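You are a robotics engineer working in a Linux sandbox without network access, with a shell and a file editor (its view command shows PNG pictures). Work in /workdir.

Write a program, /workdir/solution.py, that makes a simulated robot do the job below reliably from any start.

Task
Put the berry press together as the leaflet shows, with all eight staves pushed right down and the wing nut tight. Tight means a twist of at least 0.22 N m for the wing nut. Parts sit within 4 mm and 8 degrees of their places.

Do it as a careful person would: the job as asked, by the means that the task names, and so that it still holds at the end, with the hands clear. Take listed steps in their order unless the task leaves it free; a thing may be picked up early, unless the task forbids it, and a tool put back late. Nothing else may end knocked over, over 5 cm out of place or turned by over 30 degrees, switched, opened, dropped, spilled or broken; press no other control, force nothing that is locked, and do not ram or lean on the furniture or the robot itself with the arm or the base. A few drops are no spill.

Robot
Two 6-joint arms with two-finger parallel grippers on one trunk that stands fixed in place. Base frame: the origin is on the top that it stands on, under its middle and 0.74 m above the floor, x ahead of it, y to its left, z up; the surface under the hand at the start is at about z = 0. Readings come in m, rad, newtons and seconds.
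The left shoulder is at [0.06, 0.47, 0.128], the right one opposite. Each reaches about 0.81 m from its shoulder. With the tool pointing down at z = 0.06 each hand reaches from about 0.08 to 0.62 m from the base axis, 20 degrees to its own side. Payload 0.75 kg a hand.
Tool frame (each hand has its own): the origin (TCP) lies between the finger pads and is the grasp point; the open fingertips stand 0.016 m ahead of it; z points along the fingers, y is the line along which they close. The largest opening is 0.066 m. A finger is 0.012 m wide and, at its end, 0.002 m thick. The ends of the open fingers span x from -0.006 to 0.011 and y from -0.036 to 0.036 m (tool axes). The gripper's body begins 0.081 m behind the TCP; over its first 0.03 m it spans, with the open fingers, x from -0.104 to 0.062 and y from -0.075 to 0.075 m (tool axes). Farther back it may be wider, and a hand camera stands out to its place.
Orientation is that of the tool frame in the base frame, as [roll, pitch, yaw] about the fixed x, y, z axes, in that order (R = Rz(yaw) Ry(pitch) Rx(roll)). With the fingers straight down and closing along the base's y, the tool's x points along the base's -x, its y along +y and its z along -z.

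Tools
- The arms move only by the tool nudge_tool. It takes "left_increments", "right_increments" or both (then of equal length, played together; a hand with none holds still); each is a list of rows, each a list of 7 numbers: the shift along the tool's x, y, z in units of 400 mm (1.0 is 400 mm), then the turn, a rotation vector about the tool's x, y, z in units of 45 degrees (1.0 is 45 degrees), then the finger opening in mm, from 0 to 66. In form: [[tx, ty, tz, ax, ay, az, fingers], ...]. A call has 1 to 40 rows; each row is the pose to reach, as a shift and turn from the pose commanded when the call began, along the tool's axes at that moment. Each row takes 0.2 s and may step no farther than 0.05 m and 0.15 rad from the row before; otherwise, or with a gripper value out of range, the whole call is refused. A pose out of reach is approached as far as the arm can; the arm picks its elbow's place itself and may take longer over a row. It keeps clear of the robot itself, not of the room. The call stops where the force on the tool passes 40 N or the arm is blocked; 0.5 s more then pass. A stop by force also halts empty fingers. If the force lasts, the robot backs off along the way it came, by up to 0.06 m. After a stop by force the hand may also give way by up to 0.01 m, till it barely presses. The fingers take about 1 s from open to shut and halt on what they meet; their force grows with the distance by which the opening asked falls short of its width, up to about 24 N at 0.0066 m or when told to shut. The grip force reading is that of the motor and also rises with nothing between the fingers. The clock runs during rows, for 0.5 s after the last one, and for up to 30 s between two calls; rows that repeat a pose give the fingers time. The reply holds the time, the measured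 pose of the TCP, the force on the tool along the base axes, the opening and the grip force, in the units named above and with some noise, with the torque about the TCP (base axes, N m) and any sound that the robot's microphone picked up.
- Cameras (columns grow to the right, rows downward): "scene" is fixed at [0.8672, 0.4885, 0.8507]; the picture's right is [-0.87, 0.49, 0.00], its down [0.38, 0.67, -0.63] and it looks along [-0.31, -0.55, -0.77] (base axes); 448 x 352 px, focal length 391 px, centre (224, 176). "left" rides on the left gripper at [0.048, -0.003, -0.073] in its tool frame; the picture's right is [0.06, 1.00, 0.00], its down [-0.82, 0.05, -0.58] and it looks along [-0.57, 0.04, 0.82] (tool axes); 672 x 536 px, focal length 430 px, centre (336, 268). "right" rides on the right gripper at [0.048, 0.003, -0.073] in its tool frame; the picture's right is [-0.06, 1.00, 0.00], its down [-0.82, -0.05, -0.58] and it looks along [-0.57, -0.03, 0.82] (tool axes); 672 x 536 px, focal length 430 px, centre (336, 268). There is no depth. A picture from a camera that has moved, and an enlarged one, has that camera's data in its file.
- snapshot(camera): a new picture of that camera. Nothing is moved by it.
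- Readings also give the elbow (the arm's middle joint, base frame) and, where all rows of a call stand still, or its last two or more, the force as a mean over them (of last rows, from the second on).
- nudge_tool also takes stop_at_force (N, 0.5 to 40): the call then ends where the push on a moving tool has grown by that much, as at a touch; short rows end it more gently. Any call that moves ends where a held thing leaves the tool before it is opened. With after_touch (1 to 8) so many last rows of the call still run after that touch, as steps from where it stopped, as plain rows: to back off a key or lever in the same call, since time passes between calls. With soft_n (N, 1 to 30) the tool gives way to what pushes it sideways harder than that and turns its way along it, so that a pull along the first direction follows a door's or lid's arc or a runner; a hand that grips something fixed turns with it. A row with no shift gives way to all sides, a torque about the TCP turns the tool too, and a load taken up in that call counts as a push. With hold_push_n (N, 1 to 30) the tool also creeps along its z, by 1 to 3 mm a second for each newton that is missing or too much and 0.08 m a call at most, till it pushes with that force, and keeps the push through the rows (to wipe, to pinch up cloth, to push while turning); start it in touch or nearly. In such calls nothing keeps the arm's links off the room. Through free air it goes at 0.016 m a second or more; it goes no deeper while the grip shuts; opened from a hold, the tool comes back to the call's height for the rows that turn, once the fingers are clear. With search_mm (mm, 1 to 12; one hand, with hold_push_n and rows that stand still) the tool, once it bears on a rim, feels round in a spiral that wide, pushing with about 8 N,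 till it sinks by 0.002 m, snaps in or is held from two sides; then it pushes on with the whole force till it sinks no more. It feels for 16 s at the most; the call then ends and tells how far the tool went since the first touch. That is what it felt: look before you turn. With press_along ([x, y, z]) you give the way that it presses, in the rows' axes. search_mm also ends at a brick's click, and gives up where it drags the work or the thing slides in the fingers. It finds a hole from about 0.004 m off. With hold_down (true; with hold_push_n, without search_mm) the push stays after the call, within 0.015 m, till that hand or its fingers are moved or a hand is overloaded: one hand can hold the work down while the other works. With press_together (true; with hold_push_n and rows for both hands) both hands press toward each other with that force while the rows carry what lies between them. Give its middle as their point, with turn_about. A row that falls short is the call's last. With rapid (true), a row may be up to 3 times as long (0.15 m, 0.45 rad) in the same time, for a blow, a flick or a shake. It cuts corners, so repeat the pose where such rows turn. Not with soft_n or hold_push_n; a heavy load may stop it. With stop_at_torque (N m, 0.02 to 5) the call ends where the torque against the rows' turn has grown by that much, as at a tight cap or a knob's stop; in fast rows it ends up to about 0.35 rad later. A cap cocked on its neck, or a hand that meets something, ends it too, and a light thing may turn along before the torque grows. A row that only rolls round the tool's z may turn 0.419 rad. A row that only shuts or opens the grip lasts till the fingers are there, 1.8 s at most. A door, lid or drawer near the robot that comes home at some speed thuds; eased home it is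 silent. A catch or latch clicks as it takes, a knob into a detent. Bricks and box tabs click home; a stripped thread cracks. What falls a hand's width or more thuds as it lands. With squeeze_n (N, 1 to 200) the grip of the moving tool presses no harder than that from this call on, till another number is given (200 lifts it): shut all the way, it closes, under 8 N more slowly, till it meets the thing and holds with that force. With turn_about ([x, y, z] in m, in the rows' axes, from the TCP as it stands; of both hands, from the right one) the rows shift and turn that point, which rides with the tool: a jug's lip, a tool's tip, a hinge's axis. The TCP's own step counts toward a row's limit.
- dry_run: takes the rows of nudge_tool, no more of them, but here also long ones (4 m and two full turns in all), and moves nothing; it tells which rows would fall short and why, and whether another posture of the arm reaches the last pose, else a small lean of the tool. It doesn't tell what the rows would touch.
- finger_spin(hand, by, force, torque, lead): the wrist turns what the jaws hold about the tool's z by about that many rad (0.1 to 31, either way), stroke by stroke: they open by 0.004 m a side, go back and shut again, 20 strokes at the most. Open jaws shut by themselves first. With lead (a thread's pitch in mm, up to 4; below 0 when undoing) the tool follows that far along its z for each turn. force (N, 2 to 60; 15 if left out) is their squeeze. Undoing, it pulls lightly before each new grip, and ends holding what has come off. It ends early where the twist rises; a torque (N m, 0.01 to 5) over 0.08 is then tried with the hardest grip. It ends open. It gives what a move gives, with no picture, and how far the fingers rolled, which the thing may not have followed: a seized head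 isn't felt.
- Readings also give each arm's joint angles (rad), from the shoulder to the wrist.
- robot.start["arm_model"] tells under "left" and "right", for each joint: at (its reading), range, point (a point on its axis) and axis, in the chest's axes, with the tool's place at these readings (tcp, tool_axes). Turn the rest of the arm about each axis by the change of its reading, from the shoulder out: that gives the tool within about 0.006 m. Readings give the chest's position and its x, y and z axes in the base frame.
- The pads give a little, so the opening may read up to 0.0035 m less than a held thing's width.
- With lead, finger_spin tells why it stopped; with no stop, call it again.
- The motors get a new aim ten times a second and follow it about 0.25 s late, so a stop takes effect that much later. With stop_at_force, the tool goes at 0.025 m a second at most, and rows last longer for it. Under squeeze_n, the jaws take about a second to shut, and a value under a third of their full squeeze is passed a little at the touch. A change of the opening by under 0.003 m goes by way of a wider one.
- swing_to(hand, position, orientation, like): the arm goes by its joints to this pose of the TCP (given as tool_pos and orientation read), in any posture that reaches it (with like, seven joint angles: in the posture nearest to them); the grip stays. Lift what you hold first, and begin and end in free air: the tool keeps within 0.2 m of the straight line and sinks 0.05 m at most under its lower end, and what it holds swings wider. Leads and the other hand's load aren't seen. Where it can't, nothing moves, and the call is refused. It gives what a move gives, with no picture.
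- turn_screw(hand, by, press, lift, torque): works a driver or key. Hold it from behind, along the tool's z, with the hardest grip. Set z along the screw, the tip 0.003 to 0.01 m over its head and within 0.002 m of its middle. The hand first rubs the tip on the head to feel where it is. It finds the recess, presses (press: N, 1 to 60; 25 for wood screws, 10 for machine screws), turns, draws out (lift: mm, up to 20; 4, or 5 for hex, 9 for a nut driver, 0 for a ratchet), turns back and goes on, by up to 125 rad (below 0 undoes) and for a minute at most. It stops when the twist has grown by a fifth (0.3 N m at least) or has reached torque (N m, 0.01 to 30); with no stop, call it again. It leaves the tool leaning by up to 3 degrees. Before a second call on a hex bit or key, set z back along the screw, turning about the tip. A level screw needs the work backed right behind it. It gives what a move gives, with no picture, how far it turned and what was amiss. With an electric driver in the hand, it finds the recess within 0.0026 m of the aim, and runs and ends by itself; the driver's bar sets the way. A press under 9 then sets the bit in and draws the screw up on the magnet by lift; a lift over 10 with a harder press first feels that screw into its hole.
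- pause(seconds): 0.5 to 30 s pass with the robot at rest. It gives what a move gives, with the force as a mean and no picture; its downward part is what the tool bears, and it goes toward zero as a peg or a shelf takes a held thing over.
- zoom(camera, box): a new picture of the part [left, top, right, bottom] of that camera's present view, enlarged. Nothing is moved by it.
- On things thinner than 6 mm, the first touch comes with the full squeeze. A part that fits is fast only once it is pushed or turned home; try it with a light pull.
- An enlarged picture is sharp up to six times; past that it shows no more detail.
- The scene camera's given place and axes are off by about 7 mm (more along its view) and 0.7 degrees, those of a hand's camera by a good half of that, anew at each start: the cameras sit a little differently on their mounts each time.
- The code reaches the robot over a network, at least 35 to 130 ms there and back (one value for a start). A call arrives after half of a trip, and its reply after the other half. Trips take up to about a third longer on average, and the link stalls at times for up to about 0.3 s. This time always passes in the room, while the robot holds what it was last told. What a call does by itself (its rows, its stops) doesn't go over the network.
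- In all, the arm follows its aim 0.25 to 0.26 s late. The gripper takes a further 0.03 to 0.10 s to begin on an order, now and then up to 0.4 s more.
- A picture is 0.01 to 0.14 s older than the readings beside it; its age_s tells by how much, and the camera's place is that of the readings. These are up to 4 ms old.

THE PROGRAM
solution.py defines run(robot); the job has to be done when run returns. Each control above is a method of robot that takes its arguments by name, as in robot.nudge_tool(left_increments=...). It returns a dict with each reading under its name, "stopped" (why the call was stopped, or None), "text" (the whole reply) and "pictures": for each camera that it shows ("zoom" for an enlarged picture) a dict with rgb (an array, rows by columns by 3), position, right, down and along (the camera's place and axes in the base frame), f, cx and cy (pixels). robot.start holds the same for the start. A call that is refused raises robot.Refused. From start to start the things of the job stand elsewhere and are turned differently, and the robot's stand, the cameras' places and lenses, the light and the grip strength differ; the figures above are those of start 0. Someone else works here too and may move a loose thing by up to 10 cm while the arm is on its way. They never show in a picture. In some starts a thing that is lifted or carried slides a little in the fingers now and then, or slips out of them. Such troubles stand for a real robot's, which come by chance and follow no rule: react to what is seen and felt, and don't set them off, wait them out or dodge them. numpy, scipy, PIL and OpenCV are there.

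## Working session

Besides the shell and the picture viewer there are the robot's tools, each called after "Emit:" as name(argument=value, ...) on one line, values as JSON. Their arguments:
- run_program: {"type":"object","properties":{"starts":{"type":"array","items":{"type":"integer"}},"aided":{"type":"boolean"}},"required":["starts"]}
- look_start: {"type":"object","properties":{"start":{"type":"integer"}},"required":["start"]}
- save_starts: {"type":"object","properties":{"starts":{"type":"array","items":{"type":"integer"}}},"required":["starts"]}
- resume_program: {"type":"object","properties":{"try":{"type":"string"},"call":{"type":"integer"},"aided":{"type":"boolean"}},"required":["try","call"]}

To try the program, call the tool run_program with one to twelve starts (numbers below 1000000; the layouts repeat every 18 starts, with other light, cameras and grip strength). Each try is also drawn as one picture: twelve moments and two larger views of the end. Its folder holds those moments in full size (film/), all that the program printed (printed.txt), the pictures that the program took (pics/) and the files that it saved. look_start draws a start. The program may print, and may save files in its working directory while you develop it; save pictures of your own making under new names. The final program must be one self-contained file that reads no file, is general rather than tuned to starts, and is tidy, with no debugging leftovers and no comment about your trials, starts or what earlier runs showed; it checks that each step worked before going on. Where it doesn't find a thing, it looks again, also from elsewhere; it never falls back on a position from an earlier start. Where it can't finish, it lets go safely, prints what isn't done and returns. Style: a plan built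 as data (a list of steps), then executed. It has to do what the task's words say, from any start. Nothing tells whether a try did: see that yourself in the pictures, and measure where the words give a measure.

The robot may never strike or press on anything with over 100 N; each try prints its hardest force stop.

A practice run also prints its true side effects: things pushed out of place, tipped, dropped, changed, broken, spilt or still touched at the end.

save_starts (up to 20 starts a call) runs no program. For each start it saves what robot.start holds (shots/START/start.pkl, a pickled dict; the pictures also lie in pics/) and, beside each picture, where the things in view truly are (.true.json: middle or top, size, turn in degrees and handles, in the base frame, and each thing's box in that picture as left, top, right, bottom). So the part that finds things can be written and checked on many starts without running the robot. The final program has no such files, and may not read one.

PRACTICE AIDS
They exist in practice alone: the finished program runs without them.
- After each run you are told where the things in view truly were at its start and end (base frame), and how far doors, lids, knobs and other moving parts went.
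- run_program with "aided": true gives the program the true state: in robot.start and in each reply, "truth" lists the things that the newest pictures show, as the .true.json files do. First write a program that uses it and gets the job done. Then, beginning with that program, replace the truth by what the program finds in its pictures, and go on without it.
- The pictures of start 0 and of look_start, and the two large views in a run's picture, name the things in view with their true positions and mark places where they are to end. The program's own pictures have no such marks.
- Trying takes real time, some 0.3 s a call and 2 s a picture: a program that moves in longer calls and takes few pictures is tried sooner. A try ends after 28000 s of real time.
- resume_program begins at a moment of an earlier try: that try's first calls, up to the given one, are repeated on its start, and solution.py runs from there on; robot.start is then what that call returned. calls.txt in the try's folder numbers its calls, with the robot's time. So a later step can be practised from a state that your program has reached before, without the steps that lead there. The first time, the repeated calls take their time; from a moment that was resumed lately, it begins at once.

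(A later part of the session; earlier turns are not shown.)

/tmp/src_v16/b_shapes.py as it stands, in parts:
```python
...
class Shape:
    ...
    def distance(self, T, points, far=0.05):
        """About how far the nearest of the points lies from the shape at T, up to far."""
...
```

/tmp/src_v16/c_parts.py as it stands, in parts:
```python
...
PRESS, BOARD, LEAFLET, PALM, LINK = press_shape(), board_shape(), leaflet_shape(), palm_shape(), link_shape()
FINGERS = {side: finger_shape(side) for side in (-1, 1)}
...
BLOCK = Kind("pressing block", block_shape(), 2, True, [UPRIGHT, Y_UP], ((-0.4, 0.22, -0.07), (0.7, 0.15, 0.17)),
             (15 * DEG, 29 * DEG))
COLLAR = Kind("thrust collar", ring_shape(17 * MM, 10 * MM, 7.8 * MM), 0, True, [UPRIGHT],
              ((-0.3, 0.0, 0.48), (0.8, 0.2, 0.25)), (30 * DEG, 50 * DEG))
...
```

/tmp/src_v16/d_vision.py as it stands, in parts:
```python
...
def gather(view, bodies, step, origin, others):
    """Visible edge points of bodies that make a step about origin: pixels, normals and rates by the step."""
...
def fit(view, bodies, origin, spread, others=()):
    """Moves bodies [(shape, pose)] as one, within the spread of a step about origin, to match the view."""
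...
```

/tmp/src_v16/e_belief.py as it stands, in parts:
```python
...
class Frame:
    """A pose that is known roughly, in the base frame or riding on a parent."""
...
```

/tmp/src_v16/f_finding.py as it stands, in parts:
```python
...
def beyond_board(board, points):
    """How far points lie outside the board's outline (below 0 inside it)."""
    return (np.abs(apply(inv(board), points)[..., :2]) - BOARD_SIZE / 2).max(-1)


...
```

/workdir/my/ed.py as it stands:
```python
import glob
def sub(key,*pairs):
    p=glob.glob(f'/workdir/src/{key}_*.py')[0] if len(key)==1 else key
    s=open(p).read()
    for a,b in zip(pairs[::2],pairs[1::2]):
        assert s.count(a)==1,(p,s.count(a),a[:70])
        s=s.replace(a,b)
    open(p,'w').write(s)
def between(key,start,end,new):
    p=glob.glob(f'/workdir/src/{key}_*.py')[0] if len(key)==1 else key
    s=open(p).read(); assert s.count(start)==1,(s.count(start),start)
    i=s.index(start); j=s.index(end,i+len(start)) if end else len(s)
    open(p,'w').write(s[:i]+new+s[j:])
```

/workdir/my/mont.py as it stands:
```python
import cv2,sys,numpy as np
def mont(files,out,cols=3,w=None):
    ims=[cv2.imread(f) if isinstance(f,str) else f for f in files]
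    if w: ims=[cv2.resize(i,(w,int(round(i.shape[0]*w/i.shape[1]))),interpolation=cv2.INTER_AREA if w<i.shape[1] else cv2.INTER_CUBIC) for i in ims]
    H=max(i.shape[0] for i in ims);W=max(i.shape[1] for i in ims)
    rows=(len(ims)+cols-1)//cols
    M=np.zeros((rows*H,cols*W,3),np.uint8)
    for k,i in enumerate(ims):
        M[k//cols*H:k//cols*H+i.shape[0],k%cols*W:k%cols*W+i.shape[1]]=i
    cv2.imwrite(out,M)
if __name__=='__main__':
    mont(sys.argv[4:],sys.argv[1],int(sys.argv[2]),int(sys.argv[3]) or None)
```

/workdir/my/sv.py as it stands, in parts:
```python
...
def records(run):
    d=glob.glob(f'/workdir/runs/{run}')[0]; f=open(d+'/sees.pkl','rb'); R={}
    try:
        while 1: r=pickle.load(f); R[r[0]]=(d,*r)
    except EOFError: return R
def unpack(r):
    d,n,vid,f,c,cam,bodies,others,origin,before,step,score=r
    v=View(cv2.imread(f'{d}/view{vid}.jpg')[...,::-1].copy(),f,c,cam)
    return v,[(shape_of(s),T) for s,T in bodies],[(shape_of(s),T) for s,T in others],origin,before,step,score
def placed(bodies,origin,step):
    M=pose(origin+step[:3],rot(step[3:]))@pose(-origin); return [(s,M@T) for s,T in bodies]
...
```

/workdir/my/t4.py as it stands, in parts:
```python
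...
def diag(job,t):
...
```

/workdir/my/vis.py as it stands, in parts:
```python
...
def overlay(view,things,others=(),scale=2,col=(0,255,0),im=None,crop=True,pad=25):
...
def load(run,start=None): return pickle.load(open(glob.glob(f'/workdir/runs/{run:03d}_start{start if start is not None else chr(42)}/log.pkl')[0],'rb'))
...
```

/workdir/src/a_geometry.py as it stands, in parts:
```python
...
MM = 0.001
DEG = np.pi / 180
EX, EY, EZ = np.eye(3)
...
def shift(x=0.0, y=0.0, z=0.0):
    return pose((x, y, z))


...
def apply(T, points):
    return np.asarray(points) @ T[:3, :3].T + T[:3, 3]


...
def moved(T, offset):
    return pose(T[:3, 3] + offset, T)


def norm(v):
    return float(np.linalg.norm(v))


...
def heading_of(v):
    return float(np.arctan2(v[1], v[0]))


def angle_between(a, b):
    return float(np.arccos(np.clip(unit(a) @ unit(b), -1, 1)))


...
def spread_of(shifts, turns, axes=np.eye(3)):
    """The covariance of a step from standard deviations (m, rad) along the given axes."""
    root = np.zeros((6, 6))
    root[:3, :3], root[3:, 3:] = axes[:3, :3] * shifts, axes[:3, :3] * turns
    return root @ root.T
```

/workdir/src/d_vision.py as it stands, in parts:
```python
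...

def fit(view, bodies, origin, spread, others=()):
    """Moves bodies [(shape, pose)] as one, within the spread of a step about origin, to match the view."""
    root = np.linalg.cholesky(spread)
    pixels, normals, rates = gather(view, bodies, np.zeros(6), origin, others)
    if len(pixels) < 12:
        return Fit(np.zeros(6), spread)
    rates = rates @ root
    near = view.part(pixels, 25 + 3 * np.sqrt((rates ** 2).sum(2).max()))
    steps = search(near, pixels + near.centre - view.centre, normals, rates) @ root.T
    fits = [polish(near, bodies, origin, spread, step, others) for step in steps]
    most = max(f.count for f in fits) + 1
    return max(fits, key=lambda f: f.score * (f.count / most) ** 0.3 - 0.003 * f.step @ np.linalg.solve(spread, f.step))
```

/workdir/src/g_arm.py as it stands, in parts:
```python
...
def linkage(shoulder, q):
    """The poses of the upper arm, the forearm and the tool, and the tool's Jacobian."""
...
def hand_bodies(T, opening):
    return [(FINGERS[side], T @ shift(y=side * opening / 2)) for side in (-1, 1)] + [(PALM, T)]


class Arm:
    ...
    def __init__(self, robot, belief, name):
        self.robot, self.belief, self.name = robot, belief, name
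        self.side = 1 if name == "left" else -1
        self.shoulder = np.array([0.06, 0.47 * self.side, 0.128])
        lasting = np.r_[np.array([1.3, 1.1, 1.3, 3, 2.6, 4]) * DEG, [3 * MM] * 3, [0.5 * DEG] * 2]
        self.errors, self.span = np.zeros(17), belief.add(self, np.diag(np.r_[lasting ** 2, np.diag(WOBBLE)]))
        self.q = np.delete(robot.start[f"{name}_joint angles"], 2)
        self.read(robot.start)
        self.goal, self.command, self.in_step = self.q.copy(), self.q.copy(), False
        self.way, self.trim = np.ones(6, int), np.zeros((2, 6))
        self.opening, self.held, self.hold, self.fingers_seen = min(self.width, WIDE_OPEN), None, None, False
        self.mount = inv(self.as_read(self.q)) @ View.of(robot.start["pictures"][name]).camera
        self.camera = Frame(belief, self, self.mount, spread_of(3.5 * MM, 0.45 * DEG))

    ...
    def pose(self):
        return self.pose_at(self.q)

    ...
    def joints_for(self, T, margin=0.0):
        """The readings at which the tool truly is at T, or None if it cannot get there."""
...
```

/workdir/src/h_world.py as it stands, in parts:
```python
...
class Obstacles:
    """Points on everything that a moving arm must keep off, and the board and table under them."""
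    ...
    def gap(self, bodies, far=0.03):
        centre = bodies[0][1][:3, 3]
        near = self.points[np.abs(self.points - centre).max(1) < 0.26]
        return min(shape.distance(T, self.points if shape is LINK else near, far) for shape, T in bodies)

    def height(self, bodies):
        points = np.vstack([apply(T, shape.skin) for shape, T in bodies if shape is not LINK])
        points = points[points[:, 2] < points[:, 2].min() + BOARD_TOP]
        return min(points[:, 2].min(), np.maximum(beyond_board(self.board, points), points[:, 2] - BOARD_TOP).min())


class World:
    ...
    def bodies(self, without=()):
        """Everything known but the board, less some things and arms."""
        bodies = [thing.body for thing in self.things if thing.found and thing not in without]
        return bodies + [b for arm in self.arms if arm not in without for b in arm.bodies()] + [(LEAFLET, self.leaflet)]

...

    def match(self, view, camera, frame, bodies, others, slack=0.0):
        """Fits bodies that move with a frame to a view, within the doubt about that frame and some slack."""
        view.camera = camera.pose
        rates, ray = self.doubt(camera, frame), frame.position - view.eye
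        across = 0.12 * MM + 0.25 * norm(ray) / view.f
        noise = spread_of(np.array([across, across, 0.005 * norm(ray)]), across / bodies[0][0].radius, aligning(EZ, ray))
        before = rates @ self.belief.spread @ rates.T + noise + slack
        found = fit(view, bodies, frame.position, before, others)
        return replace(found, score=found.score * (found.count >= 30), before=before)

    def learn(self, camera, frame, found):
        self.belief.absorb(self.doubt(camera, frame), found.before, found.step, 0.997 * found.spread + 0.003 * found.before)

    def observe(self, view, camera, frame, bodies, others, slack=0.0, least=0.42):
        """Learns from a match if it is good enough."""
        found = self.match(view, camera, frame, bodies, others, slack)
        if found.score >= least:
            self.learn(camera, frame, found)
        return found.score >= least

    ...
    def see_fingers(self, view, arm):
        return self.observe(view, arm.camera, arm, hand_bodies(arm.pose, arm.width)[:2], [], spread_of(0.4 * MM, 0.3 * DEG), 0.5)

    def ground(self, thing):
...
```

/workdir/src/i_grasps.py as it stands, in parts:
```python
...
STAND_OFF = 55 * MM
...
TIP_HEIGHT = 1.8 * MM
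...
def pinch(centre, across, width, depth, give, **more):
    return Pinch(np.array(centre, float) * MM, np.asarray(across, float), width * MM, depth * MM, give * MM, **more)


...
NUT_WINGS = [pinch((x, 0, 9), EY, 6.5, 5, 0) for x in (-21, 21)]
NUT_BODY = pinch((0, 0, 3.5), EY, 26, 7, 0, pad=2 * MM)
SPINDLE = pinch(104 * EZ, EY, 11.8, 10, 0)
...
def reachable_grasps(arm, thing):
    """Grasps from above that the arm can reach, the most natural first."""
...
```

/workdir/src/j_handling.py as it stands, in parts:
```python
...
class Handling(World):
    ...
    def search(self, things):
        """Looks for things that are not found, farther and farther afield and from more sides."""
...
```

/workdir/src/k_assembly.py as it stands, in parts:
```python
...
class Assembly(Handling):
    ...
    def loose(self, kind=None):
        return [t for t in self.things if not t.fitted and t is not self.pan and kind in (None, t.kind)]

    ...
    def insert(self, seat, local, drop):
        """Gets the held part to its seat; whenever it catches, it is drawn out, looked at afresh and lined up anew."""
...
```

View /workdir/my/a.png

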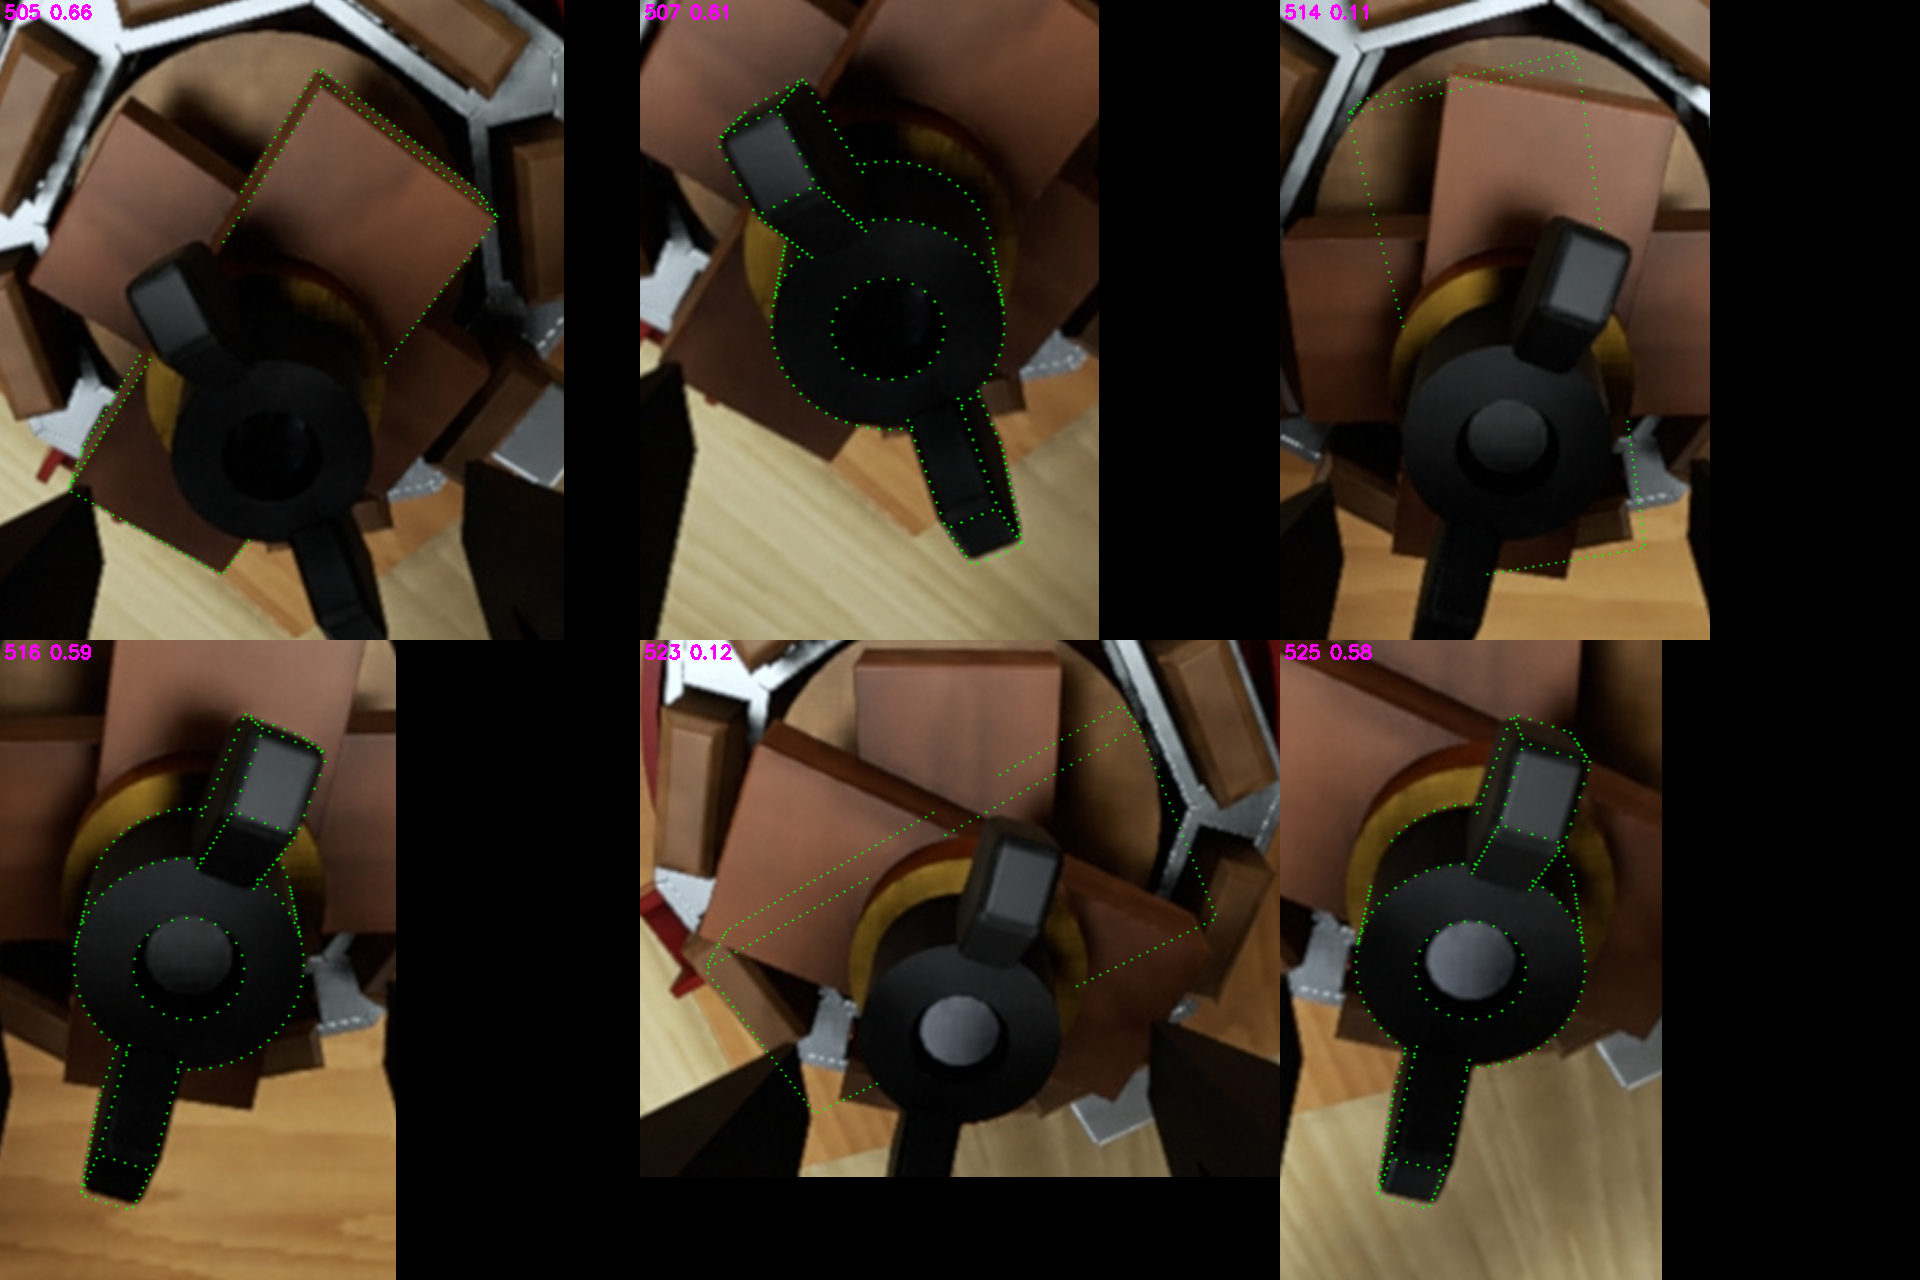

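```bash
cd /workdir && grep -h "offsets" runs/019*/log.txt runs/018*/log.txt | grep right | sed 's/trim.*//; s/^\[[0-9 ]*\]//; s/  */ /g'; grep -h ">right+1\|>left+1" runs/019_start26/log.txt | cut -c1-140;  for r in runs/019* runs/018*; do echo $r $(grep "TWIST 0.02" $r/log.txt | tail -1 | sed 's/.* z /z /') $(grep "NUT rise" $r/log.txt | tail -1| sed 's/.*NUT//'); done
cd my; cat > t22.py <<'E'
from sv import *
R=records(sys.argv[1]); ims=[]
for n in map(int,sys.argv[2:]):
    v,b,o,origin,before,step,score=unpack(R[n])
    F=[x for x in b+o if x[0] in (FINGERS[1],FINGERS[-1]) and norm(x[1][:3,3]-v.eye)<.15]
    m=fit(v,F,(F[0][1][:3,3]+F[1][1][:3,3])/2,spread_of(3*MM,2*DEG),[])
    print(n,m.score,m.count,F[0][1][:3,:3].T@m.step[:3]/MM,F[0][1][:3,:3].T@m.step[3:]/DEG, np.sqrt(np.diag(m.spread))[:3]/MM)
    im=overlay(v,F,[],scale=2,crop=False); im=cv2.resize(im,None,fx=.7,fy=.7,interpolation=cv2.INTER_AREA); ims.append(im)
mont(ims[:2],'a.png',2)
E
python3 t22.py 019_start26 507 516 525
```

```text
 right offsets [-1.02 0.01 0.63 4.02 -0.55 -3.03] [ 0.32 -2.86 3.43] [-0.16 -0.39] mount [ 3.91 -3.03 -0.64] 
 right offsets [ 1.26 0.25 -0.07 -4.06 -0.1 2.48] [0.72 0.05 2.42] [-0.1 0.01] mount [-3.87 2.3 -1.9 ] 
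 right offsets [ 0.83 0.12 -0.5 -1.11 -1.08 -0.77] [-2.28 -1.5 1.74] [0.23 0.08] mount [0.18 0.3 2.2 ] 
 right offsets [ 0.51 -0.27 0.64 0.6 -1.96 0.94] [-1.59 -0.92 8.3 ] [ 0.13 -0.49] mount [ 9.85 -0.55 -0.76] 
 right offsets [-0.63 0.25 0.2 1.4 -0.5 0.56] [ 1.23 0.39 -3.28] [-0.33 -0.15] mount [-2.25 -1.68 2.72] 
 right offsets [ 1.6 0.21 -0.09 -3.55 -0.85 -1.84] [-1.12 2.14 1.5 ] [-0.14 -0.02] mount [-4.05 -3.95 7.5 ] 
 right offsets [-0.35 0.02 0.06 2.39 -3.09 -1.06] [-4.1 -2.62 1.62] [-0.12 -0.07] mount [-2.43 -0.52 1.49] 
 right offsets [-1.08 -0.17 0.12 2.78 0.33 -1.52] [ 0.72 -4.58 2.05] [-0. -0.09] mount [-0. 1.61 0.37] 
 right offsets [-0.33 -0.48 0.41 0.09 1.02 2.97] [-0.92 -1.44 -0.46] [ 0.14 -0.23] mount [ 2.23 -2.6 -3.05] 
 right offsets [ 0.3 0.1 0.31 -0.29 -0.94 2.27] [0.94 1.72 1.66] [-0.04 -0.44] mount [-4.92 3.27 5.42] 
 right offsets [ 0.91 0.23 -0.03 -1.83 -1.5 0.08] [-0.77 -0.96 3.58] [ 0.11 -0.15] mount [ 5.27 -0.1 -6.74] 
 right offsets [ 1.63 0.17 0.23 -3.49 -1.18 -1.76] [-1.37 0.27 2.84] [-0.16 -0.06] mount [-3.72 -2.82 3.45] 
 right offsets [ 0.64 -0.19 0.28 -0.61 -1.45 2.34] [-0.6 -1.33 1.85] [0.07 0.01] mount [ 1.55 1.39 -0.69] 
 right offsets [-0.39 -0.03 0.28 2.38 -3.13 -1.2 ] [-3.37 -3.05 0.24] [-0.01 -0.36] mount [-4.06 -1.68 -0.65] 
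 right offsets [-1.06 0.17 0.02 2.83 0.23 -1.62] [ 1.04 -2.76 1.94] [-0.2 -0.21] mount [-3.29 2.45 6.32] 
 right offsets [-0.83 -0.37 -0.13 3.89 -2.07 -4.5 ] [-2.2 -1.54 -0.17] [0.09 0.05] mount [-0.22 1.33 -2.12] 
[15 49]   see#17 l>left+1 0.81 n189 [ 6.8 -0.1  1.1] [-0.5 -0.7  0.1] sd [3.6 3.6 3.6]
[18 60]   see#24 r>right+1 0.51 n182 [4.5 2.8 5. ] [ 0.3 -0.7 -0. ] sd [3.6 3.6 3.6]
runs/019_start21 z 193.2 rise 0.4 twist 0.44
runs/019_start22 z 192.5 rise 0.3 twist 0.44
runs/019_start23 z 190.2 rise -0.2 twist 0.40
runs/019_start26 z 193.6 rise 0.9 twist 0.60
runs/019_start29
runs/019_start42
runs/019_start46 z 191.1 rise -0.2 twist 0.40
runs/019_start48 z 192.3 rise -0.0 twist 0.45
runs/018_start18 z 191.6 rise 0.3 twist 0.40
runs/018_start19 z 193.3 rise 0.2 twist 0.43
runs/018_start20 z 192.5 rise -0.1 twist 0.43
runs/018_start24
runs/018_start27 z 190.2 rise -0.3 twist 0.42
runs/018_start28
runs/018_start30
runs/018_start34
507 0.8083166802171841 196 [0.9239 0.2564 2.394 ] [-0.1563 -0.7221 -1.0361] [0.1134 0.1386 0.3474]
516 0.8103035084431595 196 [0.9875 0.3282 2.5244] [-0.101  -0.5969 -0.9383] [0.1323 0.1122 0.3586]
525 0.8444101546681182 196 [1.092  0.2873 2.2252] [-0.1862 -0.6236 -1.0727] [0.105  0.1393 0.3405]
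```

View /workdir/my/a.png

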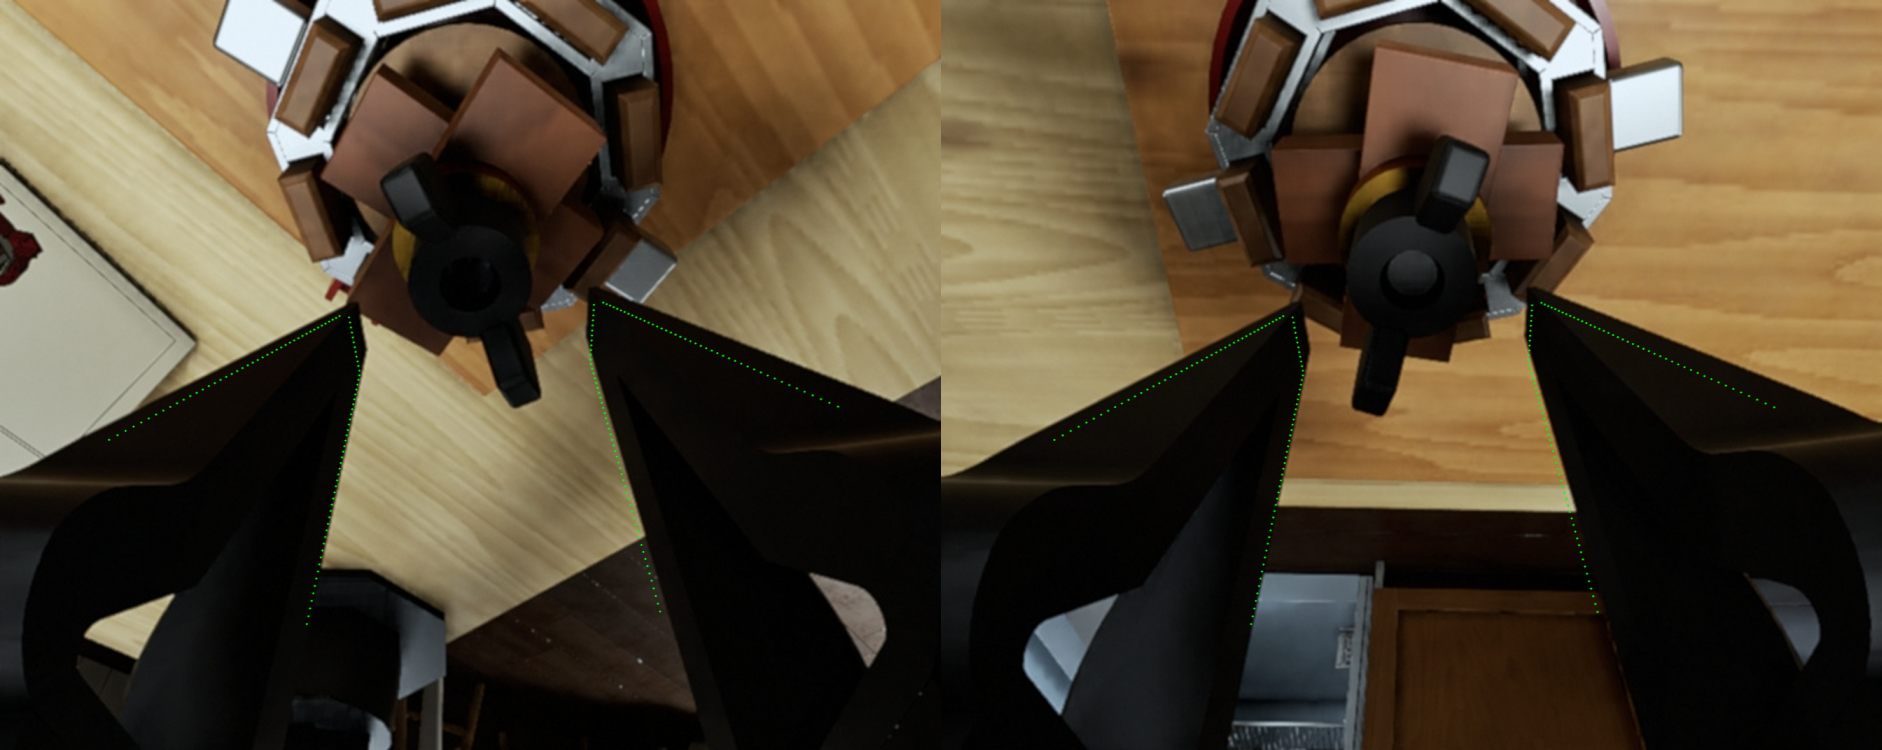

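```bash
cd /workdir/my; cat > t23.py <<'E'
from vis import *
W=np.loadtxt('/workdir/runs/019_start26/wrench.txt'); W=W[W[:,0]==-1][-110:]
sh=np.array([.06,-.47,.128])
for a,b in zip(W[:-1],W[1:]):
    if norm(a[8:14]-b[8:14])<1e-9:
        A,B=linkage(sh,a[2:8])[2],linkage(sh,b[2:8])[2]
        print((A[:3,3]*1e3).round(1),'q5 %.2f'%a[7],'moved(tool)',(A[:3,:3].T@(B[:3,3]-A[:3,3])*1e3).round(1),'dq5 %.3f'%(b[7]-a[7]),'F tool',(A[:3,:3].T@b[14:17]).round(0))
E
python3 t23.py | awk '$3+0<215 || $4+0<215' | tail -24; grep -n "nudge_tool" ../runs/019_start26/calls.txt | tail -3 | cut -c1-200; for r in 019_start21 019_start23 019_start46 019_start48 018_start19; do n=$(grep "r>nut" ../runs/$r/log.txt | tail -1 | sed 's/.*see#//; s/ .*//'); python3 t22.py $r $n; done; grep -h ">right+1\|>left+1" ../runs/01[89]*/log.txt | awk '{printf "%s ",$5}'
```

```text
[ 459.9 -232.2  236. ] q5 -1.17 moved(tool) [-0.1 -0.1 -0.1] dq5 0.000 F tool [ 5. 11.  7.]
[ 460.  -232.1  236.1] q5 -1.17 moved(tool) [ 0.  -0.1 -0.1] dq5 -0.000 F tool [ 4. 11.  7.]
[ 458.7 -232.1  184.2] q5 -1.18 moved(tool) [ 0.1  0.2 -0.1] dq5 -0.001 F tool [ -6. -15.  -3.]
[ 458.5 -232.2  184.3] q5 -1.18 moved(tool) [ 0.  -0.1 -0.2] dq5 -0.000 F tool [2. 5. 5.]
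[ 459.6 -231.1  236.1] q5 -1.18 moved(tool) [-0.1 -0.2 -0.1] dq5 -0.000 F tool [ 5. 12.  7.]
[ 459.8 -231.   236.2] q5 -1.18 moved(tool) [-0.  -0.  -0.1] dq5 0.000 F tool [ 5. 12.  6.]
[ 458.5 -232.2  184.4] q5 -1.18 moved(tool) [-0.3  0.2 -0.1] dq5 0.003 F tool [-3. -7. -1.]
[ 458.3 -231.9  184.5] q5 -1.18 moved(tool) [ 0.1  0.  -0.2] dq5 -0.000 F tool [2. 4. 2.]
[ 459.5 -231.4  235.7] q5 -1.18 moved(tool) [-0.1 -0.1 -0.2] dq5 0.000 F tool [ 5. 12.  6.]
[ 459.6 -231.3  235.9] q5 -1.18 moved(tool) [ 0.  -0.1  0. ] dq5 -0.000 F tool [ 4. 11.  6.]
[ 460.  -232.9  185.2] q5 -1.18 moved(tool) [-0.4  0.7  0.6] dq5 -0.000 F tool [ -5. -11.  -2.]
[ 459.2 -232.6  184.6] q5 -1.18 moved(tool) [ 0.  -0.  -0.2] dq5 -0.000 F tool [2. 5. 3.]
[ 459.5 -232.1  236.6] q5 -1.18 moved(tool) [ 0.  -0.2 -0.1] dq5 -0.000 F tool [ 4. 11.  7.]
[ 459.7 -232.1  236.7] q5 -1.18 moved(tool) [ 0.  -0.1 -0.1] dq5 0.001 F tool [ 5. 10.  7.]
[ 458.8 -232.   184. ] q5 -1.17 moved(tool) [-0.1 -0.3 -0. ] dq5 0.000 F tool [ -6. -14.  -4.]
[ 459.1 -231.9  184. ] q5 -1.17 moved(tool) [ 0.   0.  -0.2] dq5 -0.000 F tool [3. 4. 3.]
[ 460.1 -231.9  236. ] q5 -1.18 moved(tool) [-0.1 -0.2 -0.3] dq5 -0.000 F tool [ 5. 12.  7.]
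[ 460.3 -231.8  236.3] q5 -1.18 moved(tool) [ 0.  -0.1  0. ] dq5 -0.000 F tool [ 5. 11.  6.]
[ 458.7 -231.9  184.8] q5 -1.18 moved(tool) [ 0.5 -0.3 -0.3] dq5 0.001 F tool [-2. -3.  0.]
[ 463.3 -234.9  185. ] q5 0.45 moved(tool) [ 0.  -0.1 -0.2] dq5 -0.004 F tool [ 4. -2.  3.]
[ 465.4 -234.   216.8] q5 0.44 moved(tool) [ 0.5  0.4 -1.3] dq5 0.010 F tool [ 6. -4.  7.]
[ 458.1 -234.8  185. ] q5 -2.70 moved(tool) [ 0.4  0.5 -0.3] dq5 0.004 F tool [ 8. -4. -0.]
[ 459.1 -236.4  184.8] q5 2.32 moved(tool) [-0.7  0.9 -0.3] dq5 0.003 F tool [ 0.  0. -0.]
[ 461.9 -235.6  216.4] q5 2.32 moved(tool) [ 0.3 -0.6 -0.5] dq5 0.010 F tool [-4. -4.  6.]
692:692 1662.2 s nudge_tool
693:693 1663.9 s nudge_tool
696:696 1674.0 s nudge_tool
415 0.7794235854867948 196 [ 0.7514 -0.3113 -1.1156] [-0.1223 -0.7711 -0.2411] [0.1184 0.1053 0.34  ]
479 0.834710912425124 196 [ 1.1724 -0.1411 -2.1858] [-0.2173 -0.5935 -0.3221] [0.0949 0.085  0.2884]
448 0.792253616651095 196 [ 0.7199  0.1574 -2.517 ] [-0.2883 -0.5056 -0.4751] [0.0758 0.1105 0.3111]
409 0.7554236463708854 196 [ 1.0356 -0.0173 -2.2622] [-0.3136 -0.5062 -0.395 ] [0.103  0.1152 0.3644]
426 0.7966941093772207 193 [ 1.0358 -0.2622 -2.7956] [-0.2185 -0.4074 -0.2014] [0.0795 0.0859 0.2772]
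0.81 0.63 0.80 0.78 0.83 0.78 0.78 0.73 0.81 0.74 0.80 0.77 0.81 0.75 0.81 0.72 0.80 0.79 0.80 0.79 0.81 0.73 0.81 0.51 0.80 0.58 0.81 0.76 0.48 0.76 0.80 0.78 0.80 
```

```bash
cd /workdir/my; cat > t24.py <<'E'
from sv import *
import re
ims=[]
for d in sorted(glob.glob('/workdir/runs/01[89]*')):
    R=records(d.split('/')[-1])
    for l in open(d+'/log.txt'):
        m=re.search(r'see#(\d+) .>(left|right)\+1 ',l)
        if m:
            v,b,o,origin,before,step,score=unpack(R[int(m[1])])
            if score<.72:
                A=b[0][1][:3,:3].T
                m1=fit(v,b,origin,before*2.5,[]); 
                m2=fit(v,placed(b,origin,step),origin+step[:3],before,[])
                print(d[-7:],m[2],'%.2f'%score,A@step[:3]/MM,'| wide %.2f'%m1.score,A@m1.step[:3]/MM,'| again %.2f'%m2.score,A@(step+m2.step)[:3]/MM)
                im=overlay(v,placed(b,origin,step),[],scale=2,crop=False); ims.append(cv2.resize(im,None,fx=.55,fy=.55,interpolation=cv2.INTER_AREA))
mont(ims[:4],'a.png',2)
E
python3 t24.py
```

```text
start18 right 0.63 [-2.1332  1.6394  2.6682] | wide 0.79 [-1.5876  2.1836  0.996 ] | again 0.79 [-1.5955  2.1722  1.0258]
start34 right 0.72 [-0.0089 -1.6455  0.4055] | wide 0.72 [-0.0048 -1.6441  0.3566] | again 0.72 [-0.0072 -1.6443  0.358 ]
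start26 right 0.51 [-6.2157 -1.4563 -3.4725] | wide 0.60 [-6.3357 -2.3883 -5.4953] | again 0.75 [-10.3752   0.6242   4.5332]
start29 right 0.58 [ 1.008  -0.2593 -2.6764] | wide 0.79 [ 3.4521  2.2853 -9.7745] | again 0.79 [ 3.4438  2.2492 -9.7453]
start46 left 0.48 [ 1.5657 -0.7454 -4.7467] | wide 0.80 [  4.5726   1.9184 -13.5548] | again 0.79 [  4.5577   1.878  -13.5193]
```

View /workdir/my/a.png

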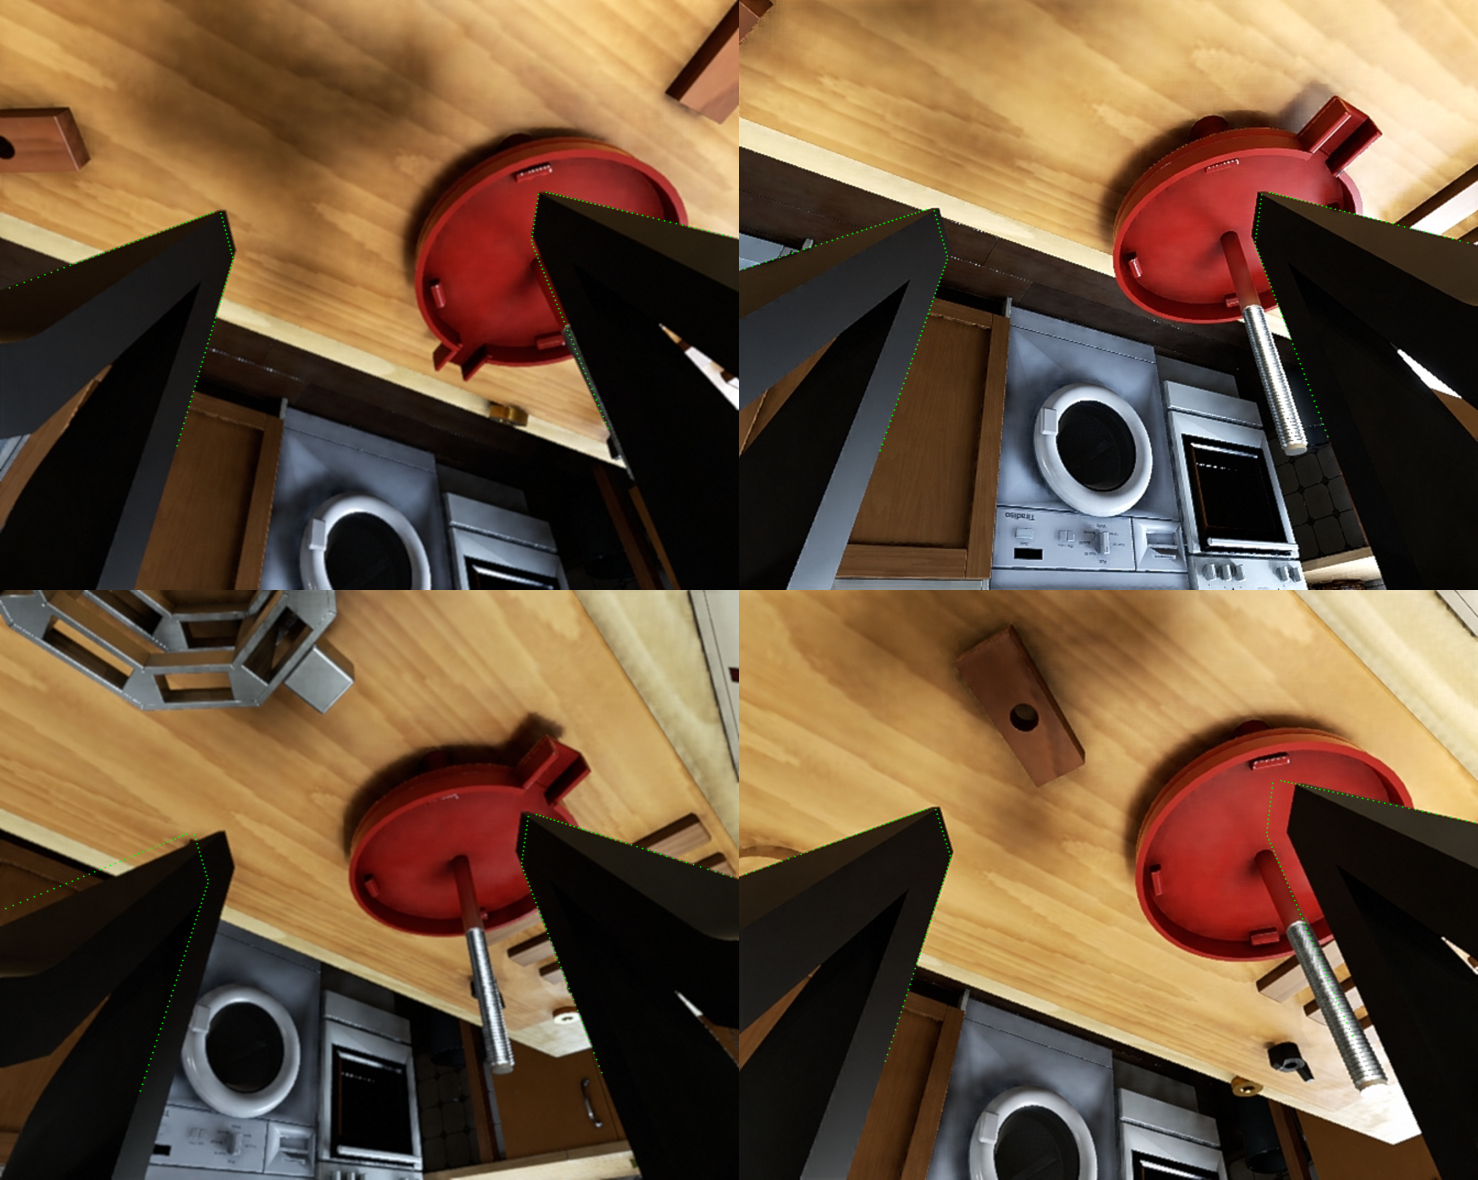

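```bash
cd /workdir && sed -n 80,134p src/i_*.py; sed -n '/^def finger_shape/,/^LEAFLET/p' src/c_parts.py | head -70; cat my/t6.py
```

```text
def reachable_grasps(arm, thing):
    """Grasps from above that the arm can reach, the most natural first."""
    T, found = thing.pose, []
    up = T[2, :3]
    for spot in PINCHES[thing.kind]:
        if abs(spot.across @ up) > 0.6 or spot.centre @ up < -6 * MM:
            continue
        normal = unit(up - (up @ spot.across) * spot.across)
        for z, skewed, sign in itertools.product(spot.directions(), spot.skews, (1, -1)):
            if -z @ up < np.cos(STEEPEST):
                continue
            held = tool_at(spot, z, sign * spot.across)
            tool = pose(spot.centre, rot(normal * skewed)) @ pose(-spot.centre) @ held
            q = arm.joints_for(T @ tool, 0.03)
            if q is not None:
                lean = angle_between(z, -up) + (slant(thing.kind, held) if thing.kind is not STAVE else 0)
                cost = (spot.cost + lean + 2.5 * abs(skewed) + 1.5 * abs(spot.across @ up) + 0.03 * norm(q - arm.q)
                        + 3 * max(0, ELBOW_BEND + 0.5 - q[2]) + 0.3 * abs(q[3]) + 2 * max(0, abs(q[5]) - 2.7))
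                opening = spot.width / np.cos(skewed) + 14 * MM * abs(np.tan(skewed)) + 18 * MM
                found.append(Grasp(spot, tool, held, opening, cost))
    return sorted(found, key=lambda grasp: grasp.cost)


def free_grasp(arm, thing, grasp, obstacles, room):
    """The grasp, raised off the table as far as it must be, or None if the hand has no room for it."""
    T = thing.pose @ grasp.tool
    lift = max(0, TIP_HEIGHT - obstacles.height(hand_bodies(T, grasp.opening) + hand_bodies(T, grasp.pinch.width)))
    T = moved(T, lift * EZ)
    if lift > grasp.pinch.give or obstacles.height(hand_bodies(T, grasp.opening)) < TIP_HEIGHT - 0.5 * MM:
        return None
    own = apply(thing.pose, thing.shape.skin)
    for back in (0, 0.4 * STAND_OFF, STAND_OFF):
        q = arm.joints_for(T @ shift(z=-back))
        if q is None or obstacles.gap(arm.bodies(q, grasp.opening)) < room + 0.1 * back:
            return None
        if min(shape.distance(at, own) for shape, at in arm.bodies(q, grasp.opening)[:3]) < 2 * MM:
            return None
    rise = thing.pose[2, :3] * lift
    return Grasp(grasp.pinch, moved(grasp.tool, rise), moved(grasp.held, rise), grasp.opening, grasp.cost)


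def free_grasps(arm, thing, obstacles, suits, most=120):
    """Suitable grasps with ample room round the hand, then those with little; of many, a sample is tried."""
    grasps = list(filter(suits, reachable_grasps(arm, thing)))
    grasps = grasps[:most // 2] + grasps[most // 2::max(1, 2 * len(grasps) // most - 1)]
    for room, narrower, higher in np.array([[7, 0, 0], [2.5, 7, 0], [1.5, 10, 2]]) * MM:
        for grasp in filter(suits, grasps):
            spot = replace(grasp.pinch, give=grasp.pinch.give + higher)
            free = free_grasp(arm, thing, replace(grasp, pinch=spot, opening=grasp.opening - narrower), obstacles, room)
            if free:
                yield free


def finger_shape(side):
    """A finger at zero opening, in the tool's frame; side is the sign of its y."""
    def corner(back, front, outer):
        x = PAD_MIDDLE + (5.8 * MM + 0.205 * back if front else -5.8 * MM - 0.345 * back)
        return np.array([x, side * (min(1.2 * MM + 0.4 * back, 27 * MM) if outer else 0.087 * back), FINGER_TIP - back])

    s = Shape(1 * MM)
    for a, b in (((0, 1, 1), (40 * MM, 1, 1)), ((0, 0, 0), (40 * MM, 0, 0)), ((0, 1, 0), (0, 0, 0))):
        s.edge(corner(*a), corner(*b), EX, EX)
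    s.hull([corner(back, front, outer) for back in (0, 65 * MM) for front in (0, 1) for outer in (0, 1)])
    s.solid(rectangle(-31, 30, side * 5, side * 28) * MM, -80 * MM, -49 * MM)
    return s.done()


def palm_shape():
    """The rail, the two cameras and the wrist, each somewhat larger than it is."""
    s = Shape(10 * MM)
    for outline, low, high in (((-36, 36, -78, 78), -116, -80), ((-108, -36, -27, 27), -145, -78),
                               ((36, 62, -17, 17), -111, -70), ((-45, 45, -40, 40), -225, -116)):
        s.solid(rectangle(*outline) * MM, low * MM, high * MM)
    return s.done()


def link_shape():
    s = Shape(15 * MM)
    s.solid(octagon(42 * MM), -0.03, 0.33)
    return s.done()


PRESS, BOARD, LEAFLET, PALM, LINK = press_shape(), board_shape(), leaflet_shape(), palm_shape(), link_shape()
FINGERS = {side: finger_shape(side) for side in (-1, 1)}

UPRIGHT, FLIPPED = np.eye(4), turn(EX, np.pi)
X_UP, Y_UP = turn(EY, -np.pi / 2), turn(EX, np.pi / 2)


@dataclass(eq=False)
class Kind:
    name: str
    shape: Shape
    fold: int                 # it looks the same this many times in a turn about its z; 0 if it is round
    flips: bool               # it looks the same upside down
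    rests: list               # the ways it can lie on a flat top, the wanted one first
    tint: tuple               # its colour against the board's (lightness, redness, yellowness), and the leeway in each
    leans: tuple = ()         # tilts at which it may lie on the board's edge
    twins: int = 1            # it looks much the same this many times within one fold

    def height(self, axes):
        """How high its origin is when it stands on a flat top, turned like this."""
        return -(self.shape.corners @ axes[2, :3]).min()

    def likes(self, round_fold=24):
        """The turns that leave it looking the same."""
        fold = self.fold or round_fold
        return [turn(EZ, 2 * np.pi * k / fold) @ flip for flip in (UPRIGHT, FLIPPED)[:1 + self.flips]
                for k in range(fold)]


PAN = Kind("pan", pan_shape(), 1, False, [UPRIGHT], ((-0.7, 0.95, -0.3), (0.6, 0.35, 0.25)), twins=72)
CAGE = Kind("cage", cage_shape(), 2, False, [UPRIGHT], ((-0.2, -0.2, -0.35), (0.8, 0.2, 0.25)), (9 * DEG,), twins=4)
STAVE = Kind("stave", stave_shape(), 2, True, [X_UP, Y_UP], ((-0.25, 0.02, -0.14), (0.7, 0.13, 0.16)), (20 * DEG,))
TUBE = Kind("drain tube", ring_shape(13 * MM, 50 * MM, 8.2 * MM), 0, True, [UPRIGHT, X_UP],
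            ((-0.1, -0.19, -0.4), (0.7, 0.13, 0.14)), (18 * DEG,))
PLATE = Kind("pressing plate", plate_shape(), 0, False, [UPRIGHT], ((-0.1, 0.04, 0.02), (0.6, 0.14, 0.18)), (14 * DEG,))
BLOCK = Kind("pressing block", block_shape(), 2, True, [UPRIGHT, Y_UP], ((-0.4, 0.22, -0.07), (0.7, 0.15, 0.17)),
             (15 * DEG, 29 * DEG))
COLLAR = Kind("thrust collar", ring_shape(17 * MM, 10 * MM, 7.8 * MM), 0, True, [UPRIGHT],
              ((-0.3, 0.0, 0.48), (0.8, 0.2, 0.25)), (30 * DEG, 50 * DEG))
NUT = Kind("wing nut", nut_shape(), 2, False, [UPRIGHT], ((-1.4, -0.21, -0.42), (0.7, 0.2, 0.2)))
from mock import *
import cProfile,pstats,signal
def h(*a): raise KeyboardInterrupt
signal.signal(signal.SIGALRM,h); signal.alarm(200)
job=make(int(sys.argv[1]))
for a in job.arms: job.rest(a)
def go():
  try:
    for step in make_plan()[1:2]*2+make_plan()[2:-2]:
        t0=time.time()
        try: step.do(job,*step.arguments)
        except Trouble as e: LOG.append(str(e))
        print(step.name,'%.0f'%(time.time()-t0),LOG,flush=True); LOG.clear()
  except KeyboardInterrupt: print(LOG); traceback.print_exc(limit=12)
go()
```

```bash
cd /workdir && python3 - <<'E'
import sys; sys.path.insert(0,'my')
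from ed import *
sub('d','''def fit(view, bodies, origin, spread, others=()):
    """Moves bodies [(shape, pose)] as one, within the spread of a step about origin, to match the view."""
    root = np.linalg.cholesky(spread)
    pixels, normals, rates = gather(view, bodies, np.zeros(6), origin, others)
''','''def fit(view, bodies, origin, spread, others=(), guess=np.zeros(6)):
    """Moves bodies [(shape, pose)] as one, within the spread of a step about origin, to match the view."""
    root = np.linalg.cholesky(spread)
    pixels, normals, rates = gather(view, bodies, guess, origin, others)
''','steps = search(near,','steps = guess + search(near,')
sub('h','''others, slack=0.0):
        """Fits''','''others, slack=0.0, guess=np.zeros(6)):
        """Fits''','found = fit(view, bodies, frame.position, before, others)','found = fit(view, bodies, frame.position, before, others, guess)',
'''        return self.observe(view, arm.camera, arm, hand_bodies(arm.pose, arm.width)[:2], [], spread_of(0.4 * MM, 0.3 * DEG), 0.5)
''','''        """Learns how a hand's camera sits on its mount, if both fingers show clearly."""
        scene = view, arm.camera, arm, hand_bodies(arm.pose, arm.width)[:2], [], spread_of(0.4 * MM, 0.3 * DEG)
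        best = self.match(*scene)
        for offset in (0 * EZ, *(sign * 8 * MM * axis for axis in view.camera[:3, 1:3].T for sign in (1, -1))):
            best = max(best, self.match(*scene, best.step + np.r_[offset, 0, 0, 0]), key=lambda match: match.score)
        if best.score > 0.67:
            self.learn(arm.camera, arm, best)
        return best.score > 0.67
''')
sub('g','''Frame(belief, self, self.mount, spread_of(3.5 * MM, 0.45 * DEG))''','''Frame(belief, self, self.mount, spread_of(np.array([4.2, 4.2, 6.5]) * MM, 0.45 * DEG, self.mount))''')
sub('i','NUT_BODY = pinch((0, 0, 3.5), EY, 26, 7, 0, pad=2 * MM)','NUT_BODY = pinch((0, 0, 3.5), EY, 26, 4.5, 0, pad=2 * MM)')
E
cat my/ck.py; cd my; cat > t25.py <<'E'
from ck import *
from collections import Counter
def why(job,arm,thing,obst=None,top=6):
    O=[(t.kind.name.split()[-1],Obstacles([t.body],job.board.pose)) for t in job.things if t is not thing and t.found and (obst is None or t in obst)]+[('leaflet',Obstacles([(LEAFLET,job.leaflet)],job.board.pose))]
    G=reachable_grasps(arm,thing); rows=[]; N=['f','f','palm','upper','fore']
    for g in G:
        T=thing.pose@g.tool; op=g.opening-10*MM; ob=O[-1][1]
        lift=max(0,TIP_HEIGHT-ob.height(hand_bodies(T,op)+hand_bodies(T,g.pinch.width))); T=moved(T,min(lift,g.pinch.give+2*MM)*EZ)
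        worst=(g.pinch.give+2*MM-lift,'lift '+N[int(np.argmin([ob.height([b]) for b in hand_bodies(T,op)]))])
        if worst[0]<-.008: continue
        for back in (0,STAND_OFF):
            q=arm.joints_for(T@shift(z=-back))
            if q is None: worst=min(worst,(-.001,'reach back')); continue
            B=arm.bodies(q,op)
            worst=min(worst,min((o.gap([b])-.1*back-.0015,'%s/%s %d'%(n,m,back>0)) for m,o in O for n,b in zip(N,B)))
            if back==0: worst=min(worst,(min(s.distance(at,apply(thing.pose,thing.shape.skin)) for s,at in B[:3])-2*MM,'own'))
        rows.append((worst[0],worst[1],angle_between(T[:3,2],-EZ)/DEG,heading_of(T[:3,2])/DEG,g.pinch.centre/MM,arm.joints_for(T)))
    print(arm.name,len(G),'grasps')
    for r in sorted(rows,key=lambda r:-r[0])[:top]: print('  %.1f %s tilt %.0f head %.0f'%(r[0]/MM,*r[1:4]),r[4].round(0),None if r[5] is None else r[5].round(2))
if __name__=='__main__':
    job=load('019_start42',14)[0] if 1 else 0
    t=job.loose(BLOCK)[0]; print(t.position,heading_of(t.pose[:3,0])/DEG,job.leaflet[:3,3],job.pan.position)
    for a in job.arms: why(job,a,t)
    why(job,job.builder,t,[])
    job=load('019_start29','15x')[0]; t=job.loose(COLLAR)[0]; print(t.position,beyond_board(job.board.pose,t.position),t.pose[2,:3])
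    why(job,job.helper,t,top=10)
E
python3 t25.py
```

```text
from vis import *
import pickle
class _Robot:
    class Refused(Exception): pass
_G=globals()
class _U(pickle.Unpickler):
    def persistent_load(s,p): return _Robot() if p[0]=='robot' else _G[p[1]] if p[0]=='g' else _G[p[1]].shape
def ck(run,k): return _U(open(glob.glob(f'/workdir/runs/{run}/ck{k}.pkl')[0],'rb')).load()[0]Traceback (most recent call last):
  File "/workdir/my/t25.py", line 21, in <module>
    job=load('019_start42',14)[0] if 1 else 0
        ~~~~^^^^^^^^^^^^^^^^^^
  File "/workdir/my/vis.py", line 18, in load
    def load(run,start=None): return pickle.load(open(glob.glob(f'/workdir/runs/{run:03d}_start{start if start is not None else chr(42)}/log.pkl')[0],'rb'))
                                                                                ^^^^^^^^^
ValueError: Unknown format code 'd' for object of type 'str'
```

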